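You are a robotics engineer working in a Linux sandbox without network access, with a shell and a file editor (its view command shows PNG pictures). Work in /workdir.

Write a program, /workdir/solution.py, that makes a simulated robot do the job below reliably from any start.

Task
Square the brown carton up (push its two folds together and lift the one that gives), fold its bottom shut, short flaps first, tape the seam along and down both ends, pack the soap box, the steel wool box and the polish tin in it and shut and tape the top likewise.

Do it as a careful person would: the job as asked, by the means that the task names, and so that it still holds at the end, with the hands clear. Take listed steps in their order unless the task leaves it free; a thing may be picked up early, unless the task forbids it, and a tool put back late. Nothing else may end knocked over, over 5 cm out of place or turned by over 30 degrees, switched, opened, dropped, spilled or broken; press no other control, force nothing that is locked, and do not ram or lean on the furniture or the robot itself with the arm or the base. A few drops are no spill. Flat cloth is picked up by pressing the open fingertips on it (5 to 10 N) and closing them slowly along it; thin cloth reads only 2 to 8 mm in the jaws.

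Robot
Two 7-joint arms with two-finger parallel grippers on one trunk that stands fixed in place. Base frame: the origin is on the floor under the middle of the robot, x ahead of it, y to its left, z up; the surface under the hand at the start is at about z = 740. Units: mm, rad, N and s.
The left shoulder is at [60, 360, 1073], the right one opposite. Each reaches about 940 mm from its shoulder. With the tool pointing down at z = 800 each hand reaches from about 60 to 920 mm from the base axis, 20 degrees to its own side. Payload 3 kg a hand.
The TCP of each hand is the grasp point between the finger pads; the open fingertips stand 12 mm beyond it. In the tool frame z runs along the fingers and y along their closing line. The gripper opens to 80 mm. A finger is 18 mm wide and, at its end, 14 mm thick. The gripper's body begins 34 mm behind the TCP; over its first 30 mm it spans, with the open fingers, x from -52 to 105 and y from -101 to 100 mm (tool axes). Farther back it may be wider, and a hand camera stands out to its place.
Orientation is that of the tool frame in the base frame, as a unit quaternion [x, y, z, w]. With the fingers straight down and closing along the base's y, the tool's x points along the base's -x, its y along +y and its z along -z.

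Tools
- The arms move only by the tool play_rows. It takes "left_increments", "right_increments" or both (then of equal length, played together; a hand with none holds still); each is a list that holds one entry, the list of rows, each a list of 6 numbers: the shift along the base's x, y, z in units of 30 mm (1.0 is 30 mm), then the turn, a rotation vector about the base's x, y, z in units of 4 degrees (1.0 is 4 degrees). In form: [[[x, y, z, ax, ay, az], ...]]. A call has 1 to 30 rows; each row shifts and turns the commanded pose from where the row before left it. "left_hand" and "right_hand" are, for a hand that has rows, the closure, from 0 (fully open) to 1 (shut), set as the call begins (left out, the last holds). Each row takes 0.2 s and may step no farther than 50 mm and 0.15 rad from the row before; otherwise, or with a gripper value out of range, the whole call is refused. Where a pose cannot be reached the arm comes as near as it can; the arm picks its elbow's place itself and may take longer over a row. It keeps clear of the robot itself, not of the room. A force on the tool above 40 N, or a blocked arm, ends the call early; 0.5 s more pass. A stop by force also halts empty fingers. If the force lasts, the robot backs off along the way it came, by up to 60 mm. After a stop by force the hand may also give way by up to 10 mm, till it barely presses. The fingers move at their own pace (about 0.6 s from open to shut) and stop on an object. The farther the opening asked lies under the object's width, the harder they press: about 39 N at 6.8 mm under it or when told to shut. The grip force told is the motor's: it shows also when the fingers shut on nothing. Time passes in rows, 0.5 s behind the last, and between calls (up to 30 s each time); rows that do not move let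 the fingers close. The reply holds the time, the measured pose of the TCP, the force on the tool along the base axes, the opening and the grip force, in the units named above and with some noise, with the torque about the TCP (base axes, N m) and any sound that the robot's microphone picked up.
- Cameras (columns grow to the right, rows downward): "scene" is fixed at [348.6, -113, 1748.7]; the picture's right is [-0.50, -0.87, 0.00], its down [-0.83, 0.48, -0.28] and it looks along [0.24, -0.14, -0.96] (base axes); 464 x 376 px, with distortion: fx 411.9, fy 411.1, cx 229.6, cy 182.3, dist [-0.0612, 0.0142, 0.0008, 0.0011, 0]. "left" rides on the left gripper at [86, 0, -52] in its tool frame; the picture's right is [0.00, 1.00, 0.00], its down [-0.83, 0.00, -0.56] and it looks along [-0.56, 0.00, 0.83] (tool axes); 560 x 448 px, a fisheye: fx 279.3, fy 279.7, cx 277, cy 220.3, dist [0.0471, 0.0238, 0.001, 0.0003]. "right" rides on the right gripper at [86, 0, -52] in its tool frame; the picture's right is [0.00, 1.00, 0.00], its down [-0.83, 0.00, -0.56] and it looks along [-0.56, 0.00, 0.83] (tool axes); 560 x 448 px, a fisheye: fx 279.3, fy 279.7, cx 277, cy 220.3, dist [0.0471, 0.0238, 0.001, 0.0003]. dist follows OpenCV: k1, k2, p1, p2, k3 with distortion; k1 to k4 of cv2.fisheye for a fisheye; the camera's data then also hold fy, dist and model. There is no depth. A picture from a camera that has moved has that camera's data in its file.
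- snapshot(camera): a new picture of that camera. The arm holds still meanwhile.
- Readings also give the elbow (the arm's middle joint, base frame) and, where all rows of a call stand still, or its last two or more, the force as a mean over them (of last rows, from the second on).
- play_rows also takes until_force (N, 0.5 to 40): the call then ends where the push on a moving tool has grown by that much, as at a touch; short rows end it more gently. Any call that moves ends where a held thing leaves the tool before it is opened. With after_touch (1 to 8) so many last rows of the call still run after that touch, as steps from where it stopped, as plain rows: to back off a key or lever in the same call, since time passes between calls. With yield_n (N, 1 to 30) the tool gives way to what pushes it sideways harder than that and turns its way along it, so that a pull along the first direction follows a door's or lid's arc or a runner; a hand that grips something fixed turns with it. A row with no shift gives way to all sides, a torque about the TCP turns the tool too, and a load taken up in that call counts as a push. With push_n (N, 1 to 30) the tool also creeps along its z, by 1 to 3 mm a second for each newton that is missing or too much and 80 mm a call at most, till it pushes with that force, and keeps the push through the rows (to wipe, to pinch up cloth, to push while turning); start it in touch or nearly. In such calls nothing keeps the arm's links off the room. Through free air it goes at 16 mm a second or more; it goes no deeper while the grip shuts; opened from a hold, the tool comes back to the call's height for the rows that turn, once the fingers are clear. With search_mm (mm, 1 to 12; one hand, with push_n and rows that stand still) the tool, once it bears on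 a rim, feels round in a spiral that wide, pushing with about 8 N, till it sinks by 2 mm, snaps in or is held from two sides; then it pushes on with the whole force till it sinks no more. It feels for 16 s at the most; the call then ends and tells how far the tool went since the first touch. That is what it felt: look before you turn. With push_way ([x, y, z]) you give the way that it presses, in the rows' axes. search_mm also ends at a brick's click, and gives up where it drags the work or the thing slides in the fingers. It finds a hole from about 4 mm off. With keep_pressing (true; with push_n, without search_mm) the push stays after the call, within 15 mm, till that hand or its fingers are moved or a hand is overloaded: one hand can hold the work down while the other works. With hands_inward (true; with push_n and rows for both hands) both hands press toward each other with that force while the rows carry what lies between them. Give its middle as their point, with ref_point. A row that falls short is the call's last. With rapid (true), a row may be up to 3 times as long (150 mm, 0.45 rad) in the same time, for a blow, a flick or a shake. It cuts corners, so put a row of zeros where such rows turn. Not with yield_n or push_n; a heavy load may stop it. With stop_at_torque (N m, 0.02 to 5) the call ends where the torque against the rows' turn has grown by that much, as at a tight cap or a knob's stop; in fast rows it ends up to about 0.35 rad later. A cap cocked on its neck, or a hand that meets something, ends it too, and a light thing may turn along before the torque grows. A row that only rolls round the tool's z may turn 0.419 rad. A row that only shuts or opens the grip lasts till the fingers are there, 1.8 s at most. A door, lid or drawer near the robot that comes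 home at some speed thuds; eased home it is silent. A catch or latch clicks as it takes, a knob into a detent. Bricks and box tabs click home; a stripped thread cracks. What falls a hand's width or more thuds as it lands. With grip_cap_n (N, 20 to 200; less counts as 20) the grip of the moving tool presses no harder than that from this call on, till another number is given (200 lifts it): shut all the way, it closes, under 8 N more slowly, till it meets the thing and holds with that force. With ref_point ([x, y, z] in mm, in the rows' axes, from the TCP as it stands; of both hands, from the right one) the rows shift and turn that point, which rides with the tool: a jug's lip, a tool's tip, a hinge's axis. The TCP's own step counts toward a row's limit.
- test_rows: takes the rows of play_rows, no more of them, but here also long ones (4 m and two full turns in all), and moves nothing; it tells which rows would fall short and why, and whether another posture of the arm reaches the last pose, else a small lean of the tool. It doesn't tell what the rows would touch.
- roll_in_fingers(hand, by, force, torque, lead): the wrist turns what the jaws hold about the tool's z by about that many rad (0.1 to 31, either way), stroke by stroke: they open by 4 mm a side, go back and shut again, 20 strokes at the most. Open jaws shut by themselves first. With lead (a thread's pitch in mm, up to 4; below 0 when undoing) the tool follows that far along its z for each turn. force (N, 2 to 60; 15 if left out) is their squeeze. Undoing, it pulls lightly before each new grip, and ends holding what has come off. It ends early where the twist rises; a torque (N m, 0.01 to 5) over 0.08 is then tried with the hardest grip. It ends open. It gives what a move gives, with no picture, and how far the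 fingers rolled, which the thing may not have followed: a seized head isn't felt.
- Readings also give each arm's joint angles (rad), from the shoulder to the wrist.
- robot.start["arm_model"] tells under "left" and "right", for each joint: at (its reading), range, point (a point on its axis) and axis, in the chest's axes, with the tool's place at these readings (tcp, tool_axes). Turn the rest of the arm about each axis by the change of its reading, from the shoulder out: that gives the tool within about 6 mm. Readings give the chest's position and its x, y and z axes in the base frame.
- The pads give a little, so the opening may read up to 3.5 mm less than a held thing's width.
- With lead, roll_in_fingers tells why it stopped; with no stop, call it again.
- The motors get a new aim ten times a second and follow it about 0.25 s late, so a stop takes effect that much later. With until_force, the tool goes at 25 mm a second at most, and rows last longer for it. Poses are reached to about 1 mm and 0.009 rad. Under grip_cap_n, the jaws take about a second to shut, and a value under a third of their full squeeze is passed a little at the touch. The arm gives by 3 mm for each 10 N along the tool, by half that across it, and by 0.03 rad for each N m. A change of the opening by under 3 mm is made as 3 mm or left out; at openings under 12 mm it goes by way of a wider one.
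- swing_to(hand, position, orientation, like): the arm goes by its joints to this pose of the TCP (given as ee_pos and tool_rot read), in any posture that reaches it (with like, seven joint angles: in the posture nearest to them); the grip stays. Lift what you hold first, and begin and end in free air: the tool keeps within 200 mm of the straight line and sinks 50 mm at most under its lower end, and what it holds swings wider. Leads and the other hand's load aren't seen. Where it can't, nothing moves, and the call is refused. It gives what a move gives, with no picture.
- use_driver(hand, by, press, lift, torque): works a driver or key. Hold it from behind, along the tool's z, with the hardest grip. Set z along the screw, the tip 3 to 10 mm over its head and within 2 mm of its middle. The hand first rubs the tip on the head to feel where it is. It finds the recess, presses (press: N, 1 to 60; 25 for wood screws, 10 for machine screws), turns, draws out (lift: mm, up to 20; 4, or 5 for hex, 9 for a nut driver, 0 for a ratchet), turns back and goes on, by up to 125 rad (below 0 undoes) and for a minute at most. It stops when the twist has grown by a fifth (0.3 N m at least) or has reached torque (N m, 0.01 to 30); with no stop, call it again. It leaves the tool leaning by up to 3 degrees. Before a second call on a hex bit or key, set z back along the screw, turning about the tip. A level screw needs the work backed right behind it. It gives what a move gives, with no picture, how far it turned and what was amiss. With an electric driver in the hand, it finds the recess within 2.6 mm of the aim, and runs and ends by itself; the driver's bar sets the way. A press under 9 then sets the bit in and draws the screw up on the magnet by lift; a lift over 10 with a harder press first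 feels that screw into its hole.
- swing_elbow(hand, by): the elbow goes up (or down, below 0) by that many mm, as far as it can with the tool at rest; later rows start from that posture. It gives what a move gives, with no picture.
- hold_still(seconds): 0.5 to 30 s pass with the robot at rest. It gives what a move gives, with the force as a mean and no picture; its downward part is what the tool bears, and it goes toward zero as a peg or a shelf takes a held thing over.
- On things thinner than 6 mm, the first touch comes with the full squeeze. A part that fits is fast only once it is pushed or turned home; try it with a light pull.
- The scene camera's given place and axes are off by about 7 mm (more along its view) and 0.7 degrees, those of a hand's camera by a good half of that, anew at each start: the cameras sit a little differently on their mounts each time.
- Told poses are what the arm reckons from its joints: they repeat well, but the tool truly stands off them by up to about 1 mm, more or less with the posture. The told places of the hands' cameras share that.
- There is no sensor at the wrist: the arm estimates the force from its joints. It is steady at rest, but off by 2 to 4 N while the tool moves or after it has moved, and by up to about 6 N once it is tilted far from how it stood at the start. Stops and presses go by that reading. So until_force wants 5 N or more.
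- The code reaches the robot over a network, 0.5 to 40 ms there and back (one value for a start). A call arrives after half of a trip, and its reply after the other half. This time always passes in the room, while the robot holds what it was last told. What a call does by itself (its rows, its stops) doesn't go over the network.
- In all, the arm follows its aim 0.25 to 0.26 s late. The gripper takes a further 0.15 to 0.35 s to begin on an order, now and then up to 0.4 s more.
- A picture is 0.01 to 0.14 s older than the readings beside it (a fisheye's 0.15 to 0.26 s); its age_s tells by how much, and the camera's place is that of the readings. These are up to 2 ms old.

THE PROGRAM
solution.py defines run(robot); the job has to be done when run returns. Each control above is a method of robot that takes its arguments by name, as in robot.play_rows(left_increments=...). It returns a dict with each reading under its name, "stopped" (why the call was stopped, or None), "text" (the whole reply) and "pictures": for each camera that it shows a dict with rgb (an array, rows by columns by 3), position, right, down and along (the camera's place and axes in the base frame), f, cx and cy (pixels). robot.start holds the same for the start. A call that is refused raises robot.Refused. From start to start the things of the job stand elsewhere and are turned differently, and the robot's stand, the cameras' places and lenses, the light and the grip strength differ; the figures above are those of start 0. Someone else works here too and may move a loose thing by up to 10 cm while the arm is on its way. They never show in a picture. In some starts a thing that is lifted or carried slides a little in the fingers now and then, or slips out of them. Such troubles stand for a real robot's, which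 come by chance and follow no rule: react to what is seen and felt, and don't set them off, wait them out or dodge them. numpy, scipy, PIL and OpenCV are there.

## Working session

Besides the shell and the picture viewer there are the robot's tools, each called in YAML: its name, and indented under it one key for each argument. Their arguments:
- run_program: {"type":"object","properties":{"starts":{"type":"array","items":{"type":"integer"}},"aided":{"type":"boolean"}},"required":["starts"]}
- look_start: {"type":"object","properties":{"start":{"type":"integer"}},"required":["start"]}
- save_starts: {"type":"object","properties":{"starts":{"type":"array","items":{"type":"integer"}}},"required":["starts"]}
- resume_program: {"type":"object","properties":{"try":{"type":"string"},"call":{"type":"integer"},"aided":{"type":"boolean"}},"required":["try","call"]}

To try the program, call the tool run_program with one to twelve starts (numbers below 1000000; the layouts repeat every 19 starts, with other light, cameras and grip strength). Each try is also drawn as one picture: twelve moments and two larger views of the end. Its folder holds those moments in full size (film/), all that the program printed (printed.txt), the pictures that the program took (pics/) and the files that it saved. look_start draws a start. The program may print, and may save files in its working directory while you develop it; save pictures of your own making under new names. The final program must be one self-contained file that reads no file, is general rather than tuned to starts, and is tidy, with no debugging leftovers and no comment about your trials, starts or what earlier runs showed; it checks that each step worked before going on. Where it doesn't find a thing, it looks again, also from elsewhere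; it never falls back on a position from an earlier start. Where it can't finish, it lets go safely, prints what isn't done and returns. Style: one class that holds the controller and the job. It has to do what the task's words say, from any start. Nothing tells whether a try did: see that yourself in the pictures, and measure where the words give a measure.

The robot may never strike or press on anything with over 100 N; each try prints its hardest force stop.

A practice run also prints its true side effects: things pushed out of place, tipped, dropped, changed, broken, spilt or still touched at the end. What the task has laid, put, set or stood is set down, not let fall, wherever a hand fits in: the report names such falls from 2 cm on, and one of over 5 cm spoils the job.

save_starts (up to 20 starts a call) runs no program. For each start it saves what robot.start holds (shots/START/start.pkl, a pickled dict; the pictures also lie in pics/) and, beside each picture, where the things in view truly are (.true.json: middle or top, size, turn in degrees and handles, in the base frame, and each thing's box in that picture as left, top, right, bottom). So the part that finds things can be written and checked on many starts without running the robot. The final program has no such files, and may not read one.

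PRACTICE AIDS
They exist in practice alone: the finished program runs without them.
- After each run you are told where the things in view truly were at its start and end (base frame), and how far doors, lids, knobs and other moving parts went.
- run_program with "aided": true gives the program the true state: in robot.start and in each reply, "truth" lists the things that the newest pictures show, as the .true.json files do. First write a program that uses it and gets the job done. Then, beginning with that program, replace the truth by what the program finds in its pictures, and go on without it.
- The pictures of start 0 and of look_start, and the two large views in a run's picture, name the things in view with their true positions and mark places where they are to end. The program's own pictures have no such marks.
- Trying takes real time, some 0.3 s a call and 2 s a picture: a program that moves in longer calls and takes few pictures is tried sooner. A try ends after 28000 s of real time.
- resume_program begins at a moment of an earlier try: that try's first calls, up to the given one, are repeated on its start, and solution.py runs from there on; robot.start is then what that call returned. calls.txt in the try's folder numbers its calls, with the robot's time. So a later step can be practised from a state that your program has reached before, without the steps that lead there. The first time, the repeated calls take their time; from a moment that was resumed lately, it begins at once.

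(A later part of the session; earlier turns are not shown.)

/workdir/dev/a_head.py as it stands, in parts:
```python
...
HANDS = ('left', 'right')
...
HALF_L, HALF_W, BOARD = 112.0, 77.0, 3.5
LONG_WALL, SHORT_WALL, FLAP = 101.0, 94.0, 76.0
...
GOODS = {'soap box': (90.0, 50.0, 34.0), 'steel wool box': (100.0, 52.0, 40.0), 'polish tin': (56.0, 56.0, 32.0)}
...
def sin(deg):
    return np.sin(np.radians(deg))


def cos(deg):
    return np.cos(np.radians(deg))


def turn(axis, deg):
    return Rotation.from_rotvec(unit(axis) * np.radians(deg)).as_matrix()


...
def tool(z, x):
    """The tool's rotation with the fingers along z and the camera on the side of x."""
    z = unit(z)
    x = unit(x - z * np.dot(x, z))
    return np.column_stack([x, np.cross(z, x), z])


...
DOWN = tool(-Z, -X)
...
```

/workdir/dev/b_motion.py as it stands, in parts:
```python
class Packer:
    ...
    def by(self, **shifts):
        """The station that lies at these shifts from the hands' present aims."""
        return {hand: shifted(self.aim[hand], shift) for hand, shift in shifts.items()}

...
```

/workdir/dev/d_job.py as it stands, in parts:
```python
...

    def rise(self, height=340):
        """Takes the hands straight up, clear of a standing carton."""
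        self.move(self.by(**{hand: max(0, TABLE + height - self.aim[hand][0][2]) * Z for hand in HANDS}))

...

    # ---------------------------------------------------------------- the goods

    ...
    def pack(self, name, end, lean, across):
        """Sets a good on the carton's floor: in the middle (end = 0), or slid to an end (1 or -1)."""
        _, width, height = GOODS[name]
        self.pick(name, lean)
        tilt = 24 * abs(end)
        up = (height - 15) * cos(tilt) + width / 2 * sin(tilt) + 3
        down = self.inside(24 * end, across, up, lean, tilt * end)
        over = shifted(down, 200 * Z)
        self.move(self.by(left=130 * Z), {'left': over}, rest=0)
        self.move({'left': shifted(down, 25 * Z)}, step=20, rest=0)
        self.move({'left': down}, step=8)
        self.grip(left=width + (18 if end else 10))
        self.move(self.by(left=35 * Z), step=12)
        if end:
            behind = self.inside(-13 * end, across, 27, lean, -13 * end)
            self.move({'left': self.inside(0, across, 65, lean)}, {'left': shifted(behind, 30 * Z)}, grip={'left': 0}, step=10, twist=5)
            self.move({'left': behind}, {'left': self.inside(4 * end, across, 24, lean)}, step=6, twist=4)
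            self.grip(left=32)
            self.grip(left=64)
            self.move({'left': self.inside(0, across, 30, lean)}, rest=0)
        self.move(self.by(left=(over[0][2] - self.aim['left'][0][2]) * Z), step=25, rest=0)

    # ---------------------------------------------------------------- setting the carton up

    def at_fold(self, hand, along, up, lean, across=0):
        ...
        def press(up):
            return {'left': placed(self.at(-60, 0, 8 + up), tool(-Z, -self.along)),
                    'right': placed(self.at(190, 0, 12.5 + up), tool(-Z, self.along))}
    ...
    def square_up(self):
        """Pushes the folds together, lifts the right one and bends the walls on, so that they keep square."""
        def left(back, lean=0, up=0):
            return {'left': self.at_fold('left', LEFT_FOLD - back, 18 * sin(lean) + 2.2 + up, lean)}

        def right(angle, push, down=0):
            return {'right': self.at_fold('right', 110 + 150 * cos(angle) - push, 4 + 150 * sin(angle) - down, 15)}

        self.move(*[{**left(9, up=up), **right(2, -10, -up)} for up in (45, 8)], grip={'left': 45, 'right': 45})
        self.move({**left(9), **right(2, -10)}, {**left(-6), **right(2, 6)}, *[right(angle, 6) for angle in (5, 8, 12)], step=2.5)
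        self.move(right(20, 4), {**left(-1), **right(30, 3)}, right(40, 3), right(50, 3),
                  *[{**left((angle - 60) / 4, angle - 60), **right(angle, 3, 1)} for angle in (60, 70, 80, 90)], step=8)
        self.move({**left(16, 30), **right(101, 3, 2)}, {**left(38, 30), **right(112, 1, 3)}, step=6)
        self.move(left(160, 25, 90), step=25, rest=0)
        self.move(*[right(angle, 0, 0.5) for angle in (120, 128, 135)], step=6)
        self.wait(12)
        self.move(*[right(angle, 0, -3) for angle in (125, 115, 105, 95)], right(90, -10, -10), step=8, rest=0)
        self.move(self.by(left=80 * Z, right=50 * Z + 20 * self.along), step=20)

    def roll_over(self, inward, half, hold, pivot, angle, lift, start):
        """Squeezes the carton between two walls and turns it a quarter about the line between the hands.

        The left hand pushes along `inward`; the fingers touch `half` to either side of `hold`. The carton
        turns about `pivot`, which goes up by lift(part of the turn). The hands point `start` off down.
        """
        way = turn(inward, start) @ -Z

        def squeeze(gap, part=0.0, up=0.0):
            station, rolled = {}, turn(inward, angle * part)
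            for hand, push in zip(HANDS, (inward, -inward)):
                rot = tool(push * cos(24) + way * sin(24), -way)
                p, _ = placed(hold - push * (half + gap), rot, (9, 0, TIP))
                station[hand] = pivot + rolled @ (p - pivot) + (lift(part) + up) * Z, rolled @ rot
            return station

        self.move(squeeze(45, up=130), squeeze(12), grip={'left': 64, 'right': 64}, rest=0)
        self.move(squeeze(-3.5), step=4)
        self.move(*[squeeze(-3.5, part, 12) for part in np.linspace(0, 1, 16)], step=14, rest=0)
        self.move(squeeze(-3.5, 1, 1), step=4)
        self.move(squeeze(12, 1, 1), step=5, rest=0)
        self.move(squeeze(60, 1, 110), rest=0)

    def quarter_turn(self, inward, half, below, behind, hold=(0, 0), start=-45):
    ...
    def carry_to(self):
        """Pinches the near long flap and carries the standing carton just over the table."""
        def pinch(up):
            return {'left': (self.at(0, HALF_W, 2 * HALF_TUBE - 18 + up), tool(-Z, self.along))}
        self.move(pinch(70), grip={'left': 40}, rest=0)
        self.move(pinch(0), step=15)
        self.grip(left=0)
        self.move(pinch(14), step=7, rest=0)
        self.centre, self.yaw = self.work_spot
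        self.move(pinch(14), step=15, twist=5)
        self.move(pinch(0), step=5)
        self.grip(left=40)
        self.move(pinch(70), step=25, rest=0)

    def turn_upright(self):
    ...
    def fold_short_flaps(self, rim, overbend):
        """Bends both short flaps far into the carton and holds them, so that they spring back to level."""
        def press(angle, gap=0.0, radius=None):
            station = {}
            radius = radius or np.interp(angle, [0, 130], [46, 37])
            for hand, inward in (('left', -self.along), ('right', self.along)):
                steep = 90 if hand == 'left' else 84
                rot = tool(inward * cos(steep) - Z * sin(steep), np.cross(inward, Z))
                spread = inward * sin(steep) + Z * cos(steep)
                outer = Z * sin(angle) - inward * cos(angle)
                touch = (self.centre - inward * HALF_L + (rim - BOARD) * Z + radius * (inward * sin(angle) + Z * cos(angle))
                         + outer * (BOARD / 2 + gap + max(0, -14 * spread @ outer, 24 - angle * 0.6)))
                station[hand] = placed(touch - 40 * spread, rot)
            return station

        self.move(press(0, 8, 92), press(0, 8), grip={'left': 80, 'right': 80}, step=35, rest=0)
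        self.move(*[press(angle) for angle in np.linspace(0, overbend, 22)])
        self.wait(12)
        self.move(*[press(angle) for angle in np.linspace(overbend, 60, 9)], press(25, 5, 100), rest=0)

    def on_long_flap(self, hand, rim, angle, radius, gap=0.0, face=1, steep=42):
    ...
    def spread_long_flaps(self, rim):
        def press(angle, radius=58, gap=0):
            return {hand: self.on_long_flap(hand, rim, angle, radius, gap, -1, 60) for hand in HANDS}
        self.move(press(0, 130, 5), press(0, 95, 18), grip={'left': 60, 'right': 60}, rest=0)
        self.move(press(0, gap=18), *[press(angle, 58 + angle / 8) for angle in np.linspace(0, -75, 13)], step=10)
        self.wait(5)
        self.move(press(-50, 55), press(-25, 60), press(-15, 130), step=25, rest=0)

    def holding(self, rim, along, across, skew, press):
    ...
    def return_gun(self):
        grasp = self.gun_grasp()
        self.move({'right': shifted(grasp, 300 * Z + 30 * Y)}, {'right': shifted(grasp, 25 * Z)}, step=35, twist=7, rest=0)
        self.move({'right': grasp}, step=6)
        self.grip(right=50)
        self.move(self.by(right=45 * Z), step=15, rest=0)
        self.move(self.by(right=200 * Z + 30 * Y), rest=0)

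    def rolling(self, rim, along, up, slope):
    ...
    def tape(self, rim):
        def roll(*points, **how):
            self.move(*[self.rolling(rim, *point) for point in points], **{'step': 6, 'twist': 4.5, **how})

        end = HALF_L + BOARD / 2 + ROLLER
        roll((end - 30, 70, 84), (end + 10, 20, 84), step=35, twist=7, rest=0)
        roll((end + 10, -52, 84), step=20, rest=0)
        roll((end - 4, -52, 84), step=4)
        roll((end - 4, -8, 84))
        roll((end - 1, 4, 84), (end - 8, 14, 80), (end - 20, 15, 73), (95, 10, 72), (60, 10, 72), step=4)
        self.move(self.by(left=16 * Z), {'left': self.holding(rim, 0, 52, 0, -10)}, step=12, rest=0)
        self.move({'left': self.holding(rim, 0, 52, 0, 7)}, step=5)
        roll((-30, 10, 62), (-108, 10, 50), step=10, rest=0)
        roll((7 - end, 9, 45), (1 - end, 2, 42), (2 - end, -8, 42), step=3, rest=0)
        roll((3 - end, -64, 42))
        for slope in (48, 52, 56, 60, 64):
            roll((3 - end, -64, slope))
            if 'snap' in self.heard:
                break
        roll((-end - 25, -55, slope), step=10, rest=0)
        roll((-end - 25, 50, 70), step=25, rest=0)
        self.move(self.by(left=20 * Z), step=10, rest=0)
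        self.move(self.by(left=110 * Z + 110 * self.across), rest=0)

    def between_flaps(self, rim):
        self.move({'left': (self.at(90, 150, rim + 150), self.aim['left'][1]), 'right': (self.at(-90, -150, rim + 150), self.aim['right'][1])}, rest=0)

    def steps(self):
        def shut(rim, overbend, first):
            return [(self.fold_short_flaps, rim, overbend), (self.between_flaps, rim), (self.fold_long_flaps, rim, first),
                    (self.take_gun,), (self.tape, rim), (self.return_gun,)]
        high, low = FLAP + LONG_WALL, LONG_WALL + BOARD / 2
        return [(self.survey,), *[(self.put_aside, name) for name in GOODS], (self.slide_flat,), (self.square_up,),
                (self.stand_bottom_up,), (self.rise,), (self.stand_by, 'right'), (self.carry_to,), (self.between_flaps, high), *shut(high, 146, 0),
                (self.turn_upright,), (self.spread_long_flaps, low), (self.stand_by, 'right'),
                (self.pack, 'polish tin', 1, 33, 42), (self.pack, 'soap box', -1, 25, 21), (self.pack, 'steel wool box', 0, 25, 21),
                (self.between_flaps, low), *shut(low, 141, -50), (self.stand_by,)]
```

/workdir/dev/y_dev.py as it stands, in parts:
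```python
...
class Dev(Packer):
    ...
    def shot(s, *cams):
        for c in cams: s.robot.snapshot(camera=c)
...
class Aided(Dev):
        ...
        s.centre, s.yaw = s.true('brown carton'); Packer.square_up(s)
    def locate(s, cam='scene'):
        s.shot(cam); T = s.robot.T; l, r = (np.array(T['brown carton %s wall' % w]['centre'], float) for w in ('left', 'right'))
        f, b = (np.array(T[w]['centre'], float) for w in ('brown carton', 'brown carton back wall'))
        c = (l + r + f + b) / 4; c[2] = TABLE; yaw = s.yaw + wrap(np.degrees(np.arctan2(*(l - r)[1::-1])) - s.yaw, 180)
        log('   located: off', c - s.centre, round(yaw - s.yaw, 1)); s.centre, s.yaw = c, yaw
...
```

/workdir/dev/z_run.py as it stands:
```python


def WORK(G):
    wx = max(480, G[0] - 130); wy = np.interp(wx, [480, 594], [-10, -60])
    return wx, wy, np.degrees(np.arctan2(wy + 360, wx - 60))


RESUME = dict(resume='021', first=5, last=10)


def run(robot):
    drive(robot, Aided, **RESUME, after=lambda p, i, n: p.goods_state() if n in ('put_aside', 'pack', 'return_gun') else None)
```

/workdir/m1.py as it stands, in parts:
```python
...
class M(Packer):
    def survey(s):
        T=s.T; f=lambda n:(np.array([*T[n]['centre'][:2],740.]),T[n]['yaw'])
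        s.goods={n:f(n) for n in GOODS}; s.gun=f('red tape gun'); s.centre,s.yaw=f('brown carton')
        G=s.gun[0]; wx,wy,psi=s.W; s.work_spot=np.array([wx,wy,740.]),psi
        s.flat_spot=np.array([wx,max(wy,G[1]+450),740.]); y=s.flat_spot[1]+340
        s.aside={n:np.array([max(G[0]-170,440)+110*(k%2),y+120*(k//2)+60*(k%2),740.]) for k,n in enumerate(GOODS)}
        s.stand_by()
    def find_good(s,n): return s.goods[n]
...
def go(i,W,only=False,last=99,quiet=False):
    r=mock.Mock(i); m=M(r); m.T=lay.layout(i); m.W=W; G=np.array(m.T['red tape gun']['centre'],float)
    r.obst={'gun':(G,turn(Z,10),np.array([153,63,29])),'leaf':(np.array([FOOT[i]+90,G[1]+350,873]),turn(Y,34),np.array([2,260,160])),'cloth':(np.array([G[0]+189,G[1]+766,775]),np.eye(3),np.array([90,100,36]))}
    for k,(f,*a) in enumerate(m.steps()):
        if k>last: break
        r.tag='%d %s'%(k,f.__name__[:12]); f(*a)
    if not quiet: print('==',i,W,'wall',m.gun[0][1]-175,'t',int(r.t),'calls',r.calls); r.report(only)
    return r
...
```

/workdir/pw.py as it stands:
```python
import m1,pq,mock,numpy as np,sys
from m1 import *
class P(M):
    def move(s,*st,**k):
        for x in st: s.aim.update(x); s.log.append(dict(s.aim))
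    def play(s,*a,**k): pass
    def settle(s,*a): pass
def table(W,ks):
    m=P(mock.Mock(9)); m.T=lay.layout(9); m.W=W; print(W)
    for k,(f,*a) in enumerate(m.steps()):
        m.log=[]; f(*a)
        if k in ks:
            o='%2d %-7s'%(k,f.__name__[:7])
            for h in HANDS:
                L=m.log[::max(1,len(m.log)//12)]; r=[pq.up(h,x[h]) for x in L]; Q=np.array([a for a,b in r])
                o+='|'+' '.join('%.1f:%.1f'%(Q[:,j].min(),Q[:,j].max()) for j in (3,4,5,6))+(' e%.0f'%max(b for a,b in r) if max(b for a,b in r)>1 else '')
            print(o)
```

```bash
cd /workdir
python3 - <<'E'
s=open('dev/d_job.py').read()
i=s.index("    def rise("); j=s.index("    # ---------------------------------------------------------------- the goods")
s=s[:i]+'''    def lookout(self, hand, height):
        """A pose from which this hand's camera looks down on the work from the robot's side."""
        side = 1 if hand == 'left' else -1
        return self.work_spot[0] + [-85, 140 * side, height], turn(Z, -40 * side) @ DOWN

    def stand_by(self, height, *hands):
        hands = hands or HANDS
        self.move({hand: self.lookout(hand, height) for hand in hands}, grip={hand: 80 for hand in hands})
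        self.settle(*hands)

'''+s[j:]
i=s.index("    def between_flaps")
s=s[:i]+'''    def steps(self):
        def shut(rim, overbend, first):
            return [(self.fold_short_flaps, rim, overbend), (self.fold_long_flaps, rim, first),
                    (self.take_gun,), (self.tape, rim), (self.return_gun,)]
        high, low = FLAP + LONG_WALL, LONG_WALL + BOARD / 2
        return [(self.survey,), *[(self.put_aside, name) for name in GOODS], (self.slide_flat,), (self.square_up,),
                (self.stand_bottom_up,), (self.carry_to,), *shut(high, 146, 0),
                (self.turn_upright,), (self.spread_long_flaps, low),
                (self.pack, 'polish tin', 1, 33, 42), (self.pack, 'soap box', -1, 25, 21), (self.pack, 'steel wool box', 0, 25, 21),
                *shut(low, 141, -50)]
'''
def add(after,what):
    global s
    assert s.count(after)==1,after
    s=s.replace(after,after+what)
add("        self.move(self.by(left=80 * Z, right=50 * Z + 20 * self.along), step=20)\n","        self.stand_by(330)\n")
s=s.replace("self.by(left=80 * Z, right=50 * Z + 20 * self.along), step=20)","self.by(left=120 * Z, right=50 * Z + 20 * self.along), step=30, rest=0)")
s=s.replace("        self.move(squeeze(60, 1, 110), rest=0)\n","        self.move(squeeze(60, 1, 160), rest=0)\n        self.stand_by(370)\n")
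s=s.replace("squeeze(45, up=130)","squeeze(55, up=170)")
s=s.replace("        self.move(pinch(70), grip={'left': 40}, rest=0)\n","        self.move({**pinch(70), **self.by(right=-170 * Y)}, grip={'left': 40}, rest=0)\n")
add("        self.move(pinch(70), step=25, rest=0)\n","        self.stand_by(370)\n")
add("press(25, 5, 100), rest=0)\n","        self.stand_by(rim + 193)\n")
add("        self.move(self.by(left=110 * Z + 110 * self.across), rest=0)\n","")
add("        self.move(self.by(right=200 * Z + 30 * Y), rest=0)\n","        self.stand_by(330)\n")
add("press(-15, 130), step=25, rest=0)\n","        self.stand_by(rim + 193)\n")
add("step=25, rest=0)\n\n    # ---------------------------------------------------------------- setting","")
s=s.replace("step=25, rest=0)\n\n    # ---------------------------------------------------------------- setting","step=25, rest=0)\n        self.stand_by(296)\n\n    # ---------------------------------------------------------------- setting")
s=s.replace("self.move(self.by(left=130 * Z), {'left': over}, rest=0)","self.move(self.by(left=150 * Z, right=-200 * Y), {'left': over}, rest=0)")
open('dev/d_job.py','w').write(s)
for f in('m1.py','dev/y_dev.py'):
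    t=open(f).read().replace("s.stand_by()","s.stand_by(300); s.move(s.by(right=-200*Y))"); open(f,'w').write(t)
E
python3 -c "
import m1; m1.go(9,(545,0,8)); m1.go(18,(510,0,12),True); m1.go(11,(585,10,8),True)"
```

```text
== 9 (545, 0, 8) wall -711.0 t 558 calls 239
  0 survey         t   0 L 0.62 j4 R 0.42 j4 err 0/0 arms  116 bar/bar     ymin -503 elbow z 268 lupper dq 0.09l obs 289 gun/rbar
! 1 put_aside      t   8 L 0.25 j4 R 0.45 j4 err 0/0 arms  284 wrist/wrist ymin -503 elbow z  61 lbar   dq 0.19l obs  -3 cloth/lbar
  2 put_aside      t  22 L 0.30 j4 R 0.45 j4 err 0/0 arms  277 wrist/bar   ymin -503 elbow z  67 lbar   dq 0.11l obs  61 cloth/lbar
  3 put_aside      t  35 L 0.22 j4 R 0.45 j4 err 0/0 arms  147 l7/bar      ymin -503 elbow z  59 lbar   dq 0.16l obs 154 cloth/lblock
  4 slide_flat     t  51 L 0.30 j4 R 0.45 j4 err 0/0 arms   71 wrist/wrist ymin -502 elbow z  47 lbar   dq 0.17l obs  64 cloth/lbar
  5 square_up      t  62 L 0.59 j4 R 0.63 j4 err 0/0 arms   74 wrist/wrist ymin -476 elbow z  13 lcam   dq 0.22r obs  27 cloth/lbar
  6 stand_bottom   t 109 L 0.39 j7 R 0.38 j7 err 0/0 arms   99 bar/bar     ymin -477 elbow z  37 rbar   dq 0.15r obs  29 cloth/lbar
  7 carry_to       t 132 L 0.74 j4 R 0.59 j4 err 0/0 arms  116 bar/bar     ymin -517 elbow z 265 lbar   dq 0.13l obs 224 cloth/lcam
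! 8 fold_short_f   t 154 L 0.74 j4 R 0.45 j4 err 0/0 arms    5 fore/l7     ymin -483 upper z 178 rbar   dq 0.21l obs 124 leaf/lbar
  9 fold_long_fl   t 184 L 0.57 j4 R 0.68 j4 err 0/0 arms   71 bar/bar     ymin -489 elbow z 146 lcam   dq 0.20r obs 150 cloth/lbar
! 10 take_gun      t 202 L 0.61 j5 R 0.60 j4 err 0/0 arms  181 bar/bar     ymin -659 bar   z  59 rbar   dq 0.12r obs   1 gun/rbar
  11 tape          t 212 L 0.58 j4 R 0.17 j4 err 0/0 arms   74 block/bar   ymin -603 bar   z 145 lcam   dq 0.15l obs 147 cloth/lbar
! 12 return_gun    t 257 L 0.51 j4 R 0.38 j4 err 0/0 arms  116 bar/bar     ymin -659 bar   z  59 rbar   dq 0.22l obs   1 gun/rbar
  13 turn_upright  t 274 L 0.39 j4 R 0.55 j7 err 0/0 arms   92 bar/bar     ymin -498 elbow z  25 lbar   dq 0.17l obs  46 cloth/lbar
  14 spread_long_  t 320 L 0.56 j4 R 0.61 j4 err 0/0 arms   55 wrist/wrist ymin -479 elbow z 129 rcam   dq 0.21r obs 112 cloth/lbar
  15 pack          t 340 L 0.53 j4 R 0.45 j4 err 0/0 arms  116 l7/bar      ymin -522 elbow z  33 lbar   dq 0.12l obs 103 cloth/lbar
  16 pack          t 375 L 0.53 j4 R 0.45 j4 err 0/0 arms  116 bar/bar     ymin -522 elbow z  38 lbar   dq 0.13l obs 117 cloth/lbar
  17 pack          t 410 L 0.61 j4 R 0.45 j4 err 0/0 arms  116 bar/bar     ymin -522 elbow z  60 lblock dq 0.12l obs  72 cloth/lbar
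! 18 fold_short_f  t 436 L 0.61 j4 R 0.42 j4 err 0/0 arms    7 fore/l7     ymin -470 elbow z 106 rbar   dq 0.20l obs  69 cloth/lcam
  19 fold_long_fl  t 465 L 0.43 j5 R 0.55 j4 err 0/0 arms   71 bar/bar     ymin -476 elbow z  71 lcam   dq 0.26l obs  86 cloth/lbar
! 20 take_gun      t 486 L 0.43 j5 R 0.59 j4 err 0/0 arms  183 bar/bar     ymin -659 bar   z  59 rbar   dq 0.14r obs   1 gun/rbar
  21 tape          t 496 L 0.43 j5 R 0.19 j4 err 0/0 arms   74 block/bar   ymin -603 bar   z  70 lcam   dq 0.14l obs  83 cloth/lbar
! 22 return_gun    t 540 L 0.47 j4 R 0.35 j4 err 0/0 arms  116 bar/bar     ymin -659 bar   z  59 rbar   dq 0.28l obs   1 gun/rbar
== 18 (510, 0, 12) wall -711.0 t 559 calls 239
! 1 put_aside      t   8 L 0.25 j4 R 0.36 j4 err 0/0 arms  305 wrist/wrist ymin -525 elbow z  61 lbar   dq 0.24l obs  13 cloth/lbar
! 3 put_aside      t  37 L 0.12 j4 R 0.36 j4 err 0/0 arms  306 l7/wrist    ymin -525 elbow z  59 lbar   dq 0.53l obs 135 cloth/lblock
! 5 square_up      t  64 L 0.45 j4 R 0.54 j4 err 0/0 arms   93 wrist/wrist ymin -501 elbow z  13 lcam   dq 0.24l obs  12 cloth/lbar
! 6 stand_bottom   t 111 L 0.42 j7 R 0.42 j7 err 0/0 arms   99 bar/bar     ymin -509 elbow z  37 lbar   dq 0.15l obs  14 cloth/lbar
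! 8 fold_short_f   t 156 L 0.65 j4 R 0.36 j4 err 0/0 arms   17 fore/l7     ymin -511 upper z 178 rbar   dq 0.16l obs  52 leaf/lbar
! 10 take_gun      t 204 L 0.43 j5 R 0.47 j4 err 0/0 arms  179 bar/bar     ymin -659 bar   z  59 rbar   dq 0.17r obs   1 gun/rbar
! 11 tape          t 213 L 0.38 j4 R 0.09 j4 err 0/0 arms   74 block/bar   ymin -603 bar   z 145 lcam   dq 0.25l obs  82 leaf/rbar
! 12 return_gun    t 259 L 0.36 j4 R 0.31 j4 err 0/0 arms  116 bar/bar     ymin -659 bar   z  59 rbar   dq 0.32r obs   1 gun/rbar
! 18 fold_short_f  t 437 L 0.52 j4 R 0.32 j4 err 0/0 arms   19 fore/l7     ymin -487 upper z 106 rbar   dq 0.16l obs  10 leaf/lbar
! 20 take_gun      t 487 L 0.34 j5 R 0.46 j4 err 0/0 arms  181 bar/bar     ymin -659 bar   z  59 rbar   dq 0.18r obs   1 gun/rbar
! 22 return_gun    t 542 L 0.32 j4 R 0.28 j4 err 0/0 arms  116 bar/bar     ymin -659 bar   z  59 rbar   dq 0.28r obs   1 gun/rbar
== 11 (585, 10, 8) wall -561.0 t 554 calls 239
! 5 square_up      t  58 L 0.69 j4 R 0.78 j4 err 0/0 arms   74 wrist/wrist ymin -459 elbow z  13 lcam   dq 0.26l obs  -0 gun/rcam
! 8 fold_short_f   t 150 L 0.72 j4 R 0.56 j4 err 0/0 arms    2 fore/l7     ymin -455 elbow z 178 rbar   dq 0.32l obs 178 leaf/lbar
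! 10 take_gun      t 198 L 0.74 j5 R 0.92 j4 err 0/0 arms  175 bar/bar     ymin -509 bar   z  59 rbar   dq 0.14r obs   1 gun/rbar
! 12 return_gun    t 253 L 0.63 j4 R 0.54 j4 err 0/0 arms  116 bar/bar     ymin -509 bar   z  59 rbar   dq 0.24l obs   1 gun/rbar
! 18 fold_short_f  t 432 L 0.71 j4 R 0.53 j4 err 0/0 arms   -1 fore/l7     ymin -455 elbow z 106 rbar   dq 0.27l obs 136 leaf/lbar
! 20 take_gun      t 482 L 0.54 j5 R 0.86 j2 err 0/0 arms  177 block/bar   ymin -509 bar   z  59 rbar   dq 0.14r obs   1 gun/rbar
! 22 return_gun    t 537 L 0.59 j4 R 0.51 j4 err 0/0 arms  116 bar/bar     ymin -509 bar   z  59 rbar   dq 0.30l obs   1 gun/rbar
```

```bash
cd /workdir && python3 - <<'E'
s=open('dev/d_job.py').read()
s=s.replace("steep = 90 if hand == 'left' else 84","steep = 90 if hand == 'left' else 76")
s=s.replace("rot = tool(inward * cos(steep) - Z * sin(steep), np.cross(inward, Z))","rot = turn(inward, 7) @ tool(inward * cos(steep) - Z * sin(steep), np.cross(inward, Z))")
open('dev/d_job.py','w').write(s)
s=open('dev/y_dev.py').read()
s=s.replace("""    def locate(s, cam='scene'):
        s.shot(cam);""","""    def locate(s):
        s.shot('left', 'right');""")
open('dev/y_dev.py','w').write(s)
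s=open('dev/z_run.py').read()
i=s.index("    wx = max"); j=s.index("\n\nRESUME")
s=s[:i]+"    wx = max(520, G[0] - 135)\n    return wx, 0, 10.0\n"+s[j:]
open('dev/z_run.py','w').write(s)
E
python3 -c "
import m1; m1.go(18,(515,0,10),True); m1.go(11,(589,0,10),True)" | grep -v "_gun"; ./rs - 0 99
```

```text
== 18 (515, 0, 10) wall -711.0 t 559 calls 239
! 1 put_aside      t   8 L 0.25 j4 R 0.37 j4 err 0/0 arms  301 wrist/wrist ymin -518 elbow z  61 lbar   dq 0.21l obs  13 cloth/lbar
! 5 square_up      t  64 L 0.47 j4 R 0.55 j4 err 0/0 arms  102 wrist/wrist ymin -496 elbow z  13 lcam   dq 0.23r obs   7 cloth/lbar
! 6 stand_bottom   t 111 L 0.42 j7 R 0.42 j7 err 0/0 arms   99 bar/bar     ymin -506 elbow z  37 lbar   dq 0.15l obs   9 cloth/lbar
! 11 tape          t 214 L 0.43 j4 R 0.10 j4 err 0/0 arms   74 block/bar   ymin -603 bar   z 145 lcam   dq 0.21l obs  79 leaf/rbar
! 18 fold_short_f  t 437 L 0.54 j4 R 0.23 j4 err 0/0 arms   43 bar/bar     ymin -488 upper z  89 rbar   dq 0.15r obs   6 leaf/lbar
== 11 (589, 0, 10) wall -561.0 t 554 calls 239
! 5 square_up      t  58 L 0.70 j4 R 0.79 j4 err 0/0 arms   74 wrist/wrist ymin -459 elbow z  13 lcam   dq 0.24l obs  -1 gun/rcam
```

run_program:
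  starts: [9]
  aided: true

```text
start 9: the program ran to its end; ended at 464 s after 229 calls; force stops 1, the hardest at 51 N; side effects: stock box back top is still touched; stock box front top is still touched; picture: runs/024_start9/film.png
truly, at the start (base frame, mm): brown carton middle [593.0, -142.0, 742.0], turned -113.0 degrees; soap box middle [680.0, 79.0, 757.0], turned -169.0 degrees; brown carton inside top [552.0, -124.0, 818.0], turned -113.0 degrees; steel wool box middle [537.0, 79.0, 760.0], turned 134.0 degrees; polish tin middle [403.0, -63.0, 756.0], turned -105.0 degrees; brown carton back bottom flap middle [452.0, -245.0, 751.0], turned to 0.0 degrees (shut 90.0, open 0.0); brown carton back wall middle [534.0, -280.0, 751.0], turned to 178.0 degrees (shut 90.0, open 0.0); orange cloth middle [763.0, 230.0, 766.0], its own corners [[837.0, 193.0, 743.0], [753.0, 278.0, 743.0], [665.0, 285.0, 743.0], [762.0, 106.0, 743.0]], 28% lying open; brown carton back top flap middle [616.0, -315.0, 751.0], turned to 0.0 degrees (shut 90.0, open 0.0); brown carton front bottom flap middle [512.0, -107.0, 742.0], turned to 0.0 degrees (shut 90.0, open 0.0); brown carton left bottom flap middle [529.0, -76.0, 748.0], turned to 0.0 degrees (shut 90.0, open 0.0); red tape gun middle [574.0, -536.0, 769.0], turned 10.0 degrees; brown carton left wall middle [607.0, -110.0, 748.0], turned to 2.0 degrees (shut 90.0, open 0.0); brown carton front top flap middle [675.0, -177.0, 742.0], turned to 0.0 degrees (shut 90.0, open 0.0); brown carton left top flap middle [685.0, -143.0, 748.0], turned to 0.0 degrees (shut 90.0, open 0.0)
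truly, at the end (base frame, mm): brown carton middle [522.0, 78.0, 792.0], turned 19.0 degrees; brown carton inside top [547.0, 5.0, 748.0], turned 19.0 degrees; steel wool box middle [542.0, 26.0, 763.0], turned 112.0 degrees; polish tin middle [606.0, 72.0, 763.0], turned -110.0 degrees; brown carton back top flap middle [569.0, -56.0, 879.0], turned to 17.8 degrees (shut 90.0, open 0.0); brown carton front top flap middle [525.0, 68.0, 880.0], turned to 15.9 degrees (shut 90.0, open 0.0); brown carton back wall middle [573.0, -67.0, 792.0], turned to 89.9 degrees (shut 90.0, open 0.0); brown carton right top flap middle [617.0, 30.0, 846.0], turned to 80.1 degrees (shut 90.0, open 0.0); brown carton left top flap middle [477.0, -20.0, 844.0], turned to 82.5 degrees (shut 90.0, open 0.0); brown carton back bottom flap middle [560.0, -31.0, 742.0], turned to 90.0 degrees (shut 90.0, open 0.0); brown carton front bottom flap middle [534.0, 42.0, 742.0], turned to 90.0 degrees (shut 90.0, open 0.0); brown carton left wall middle [442.0, -32.0, 792.0], turned to 90.1 degrees (shut 90.0, open 0.0); brown carton right bottom flap middle [617.0, 30.0, 745.0], turned to 89.7 degrees (shut 90.0, open 0.0); orange cloth middle [763.0, 230.0, 766.0], its own corners [[837.0, 193.0, 743.0], [753.0, 278.0, 743.0], [665.0, 285.0, 743.0], [762.0, 106.0, 743.0]], 28% lying open; carton leaflet middle [881.0, -204.0, 873.0], turned -91.0 degrees
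truly, parts that move: brown carton back bottom flap turns from 90 (shut) to 0 (open) degrees: 0 at the start, -1.1 to 90.3 on the way, 90 at the end; brown carton back wall turns from 90 (shut) to 0 (open) degrees: 178 at the start, 45 to 178 on the way, 89.9 at the end; brown carton back top flap turns from 90 (shut) to 0 (open) degrees: 0 at the start, -71.5 to 17.8 on the way, 17.8 at the end; brown carton front bottom flap turns from 90 (shut) to 0 (open) degrees: 0 at the start, -1.9 to 90.3 on the way, 90 at the end; brown carton left bottom flap turns from 90 (shut) to 0 (open) degrees: 0 at the start, 0 to 147 on the way, 89.7 at the end; brown carton left wall turns from 90 (shut) to 0 (open) degrees: 2 at the start, 2 to 135 on the way, 90.1 at the end; brown carton front top flap turns from 90 (shut) to 0 (open) degrees: 0 at the start, -71.2 to 15.9 on the way, 15.9 at the end; brown carton left top flap turns from 90 (shut) to 0 (open) degrees: 0 at the start, -1.2 to 136.6 on the way, 82.5 at the end
```

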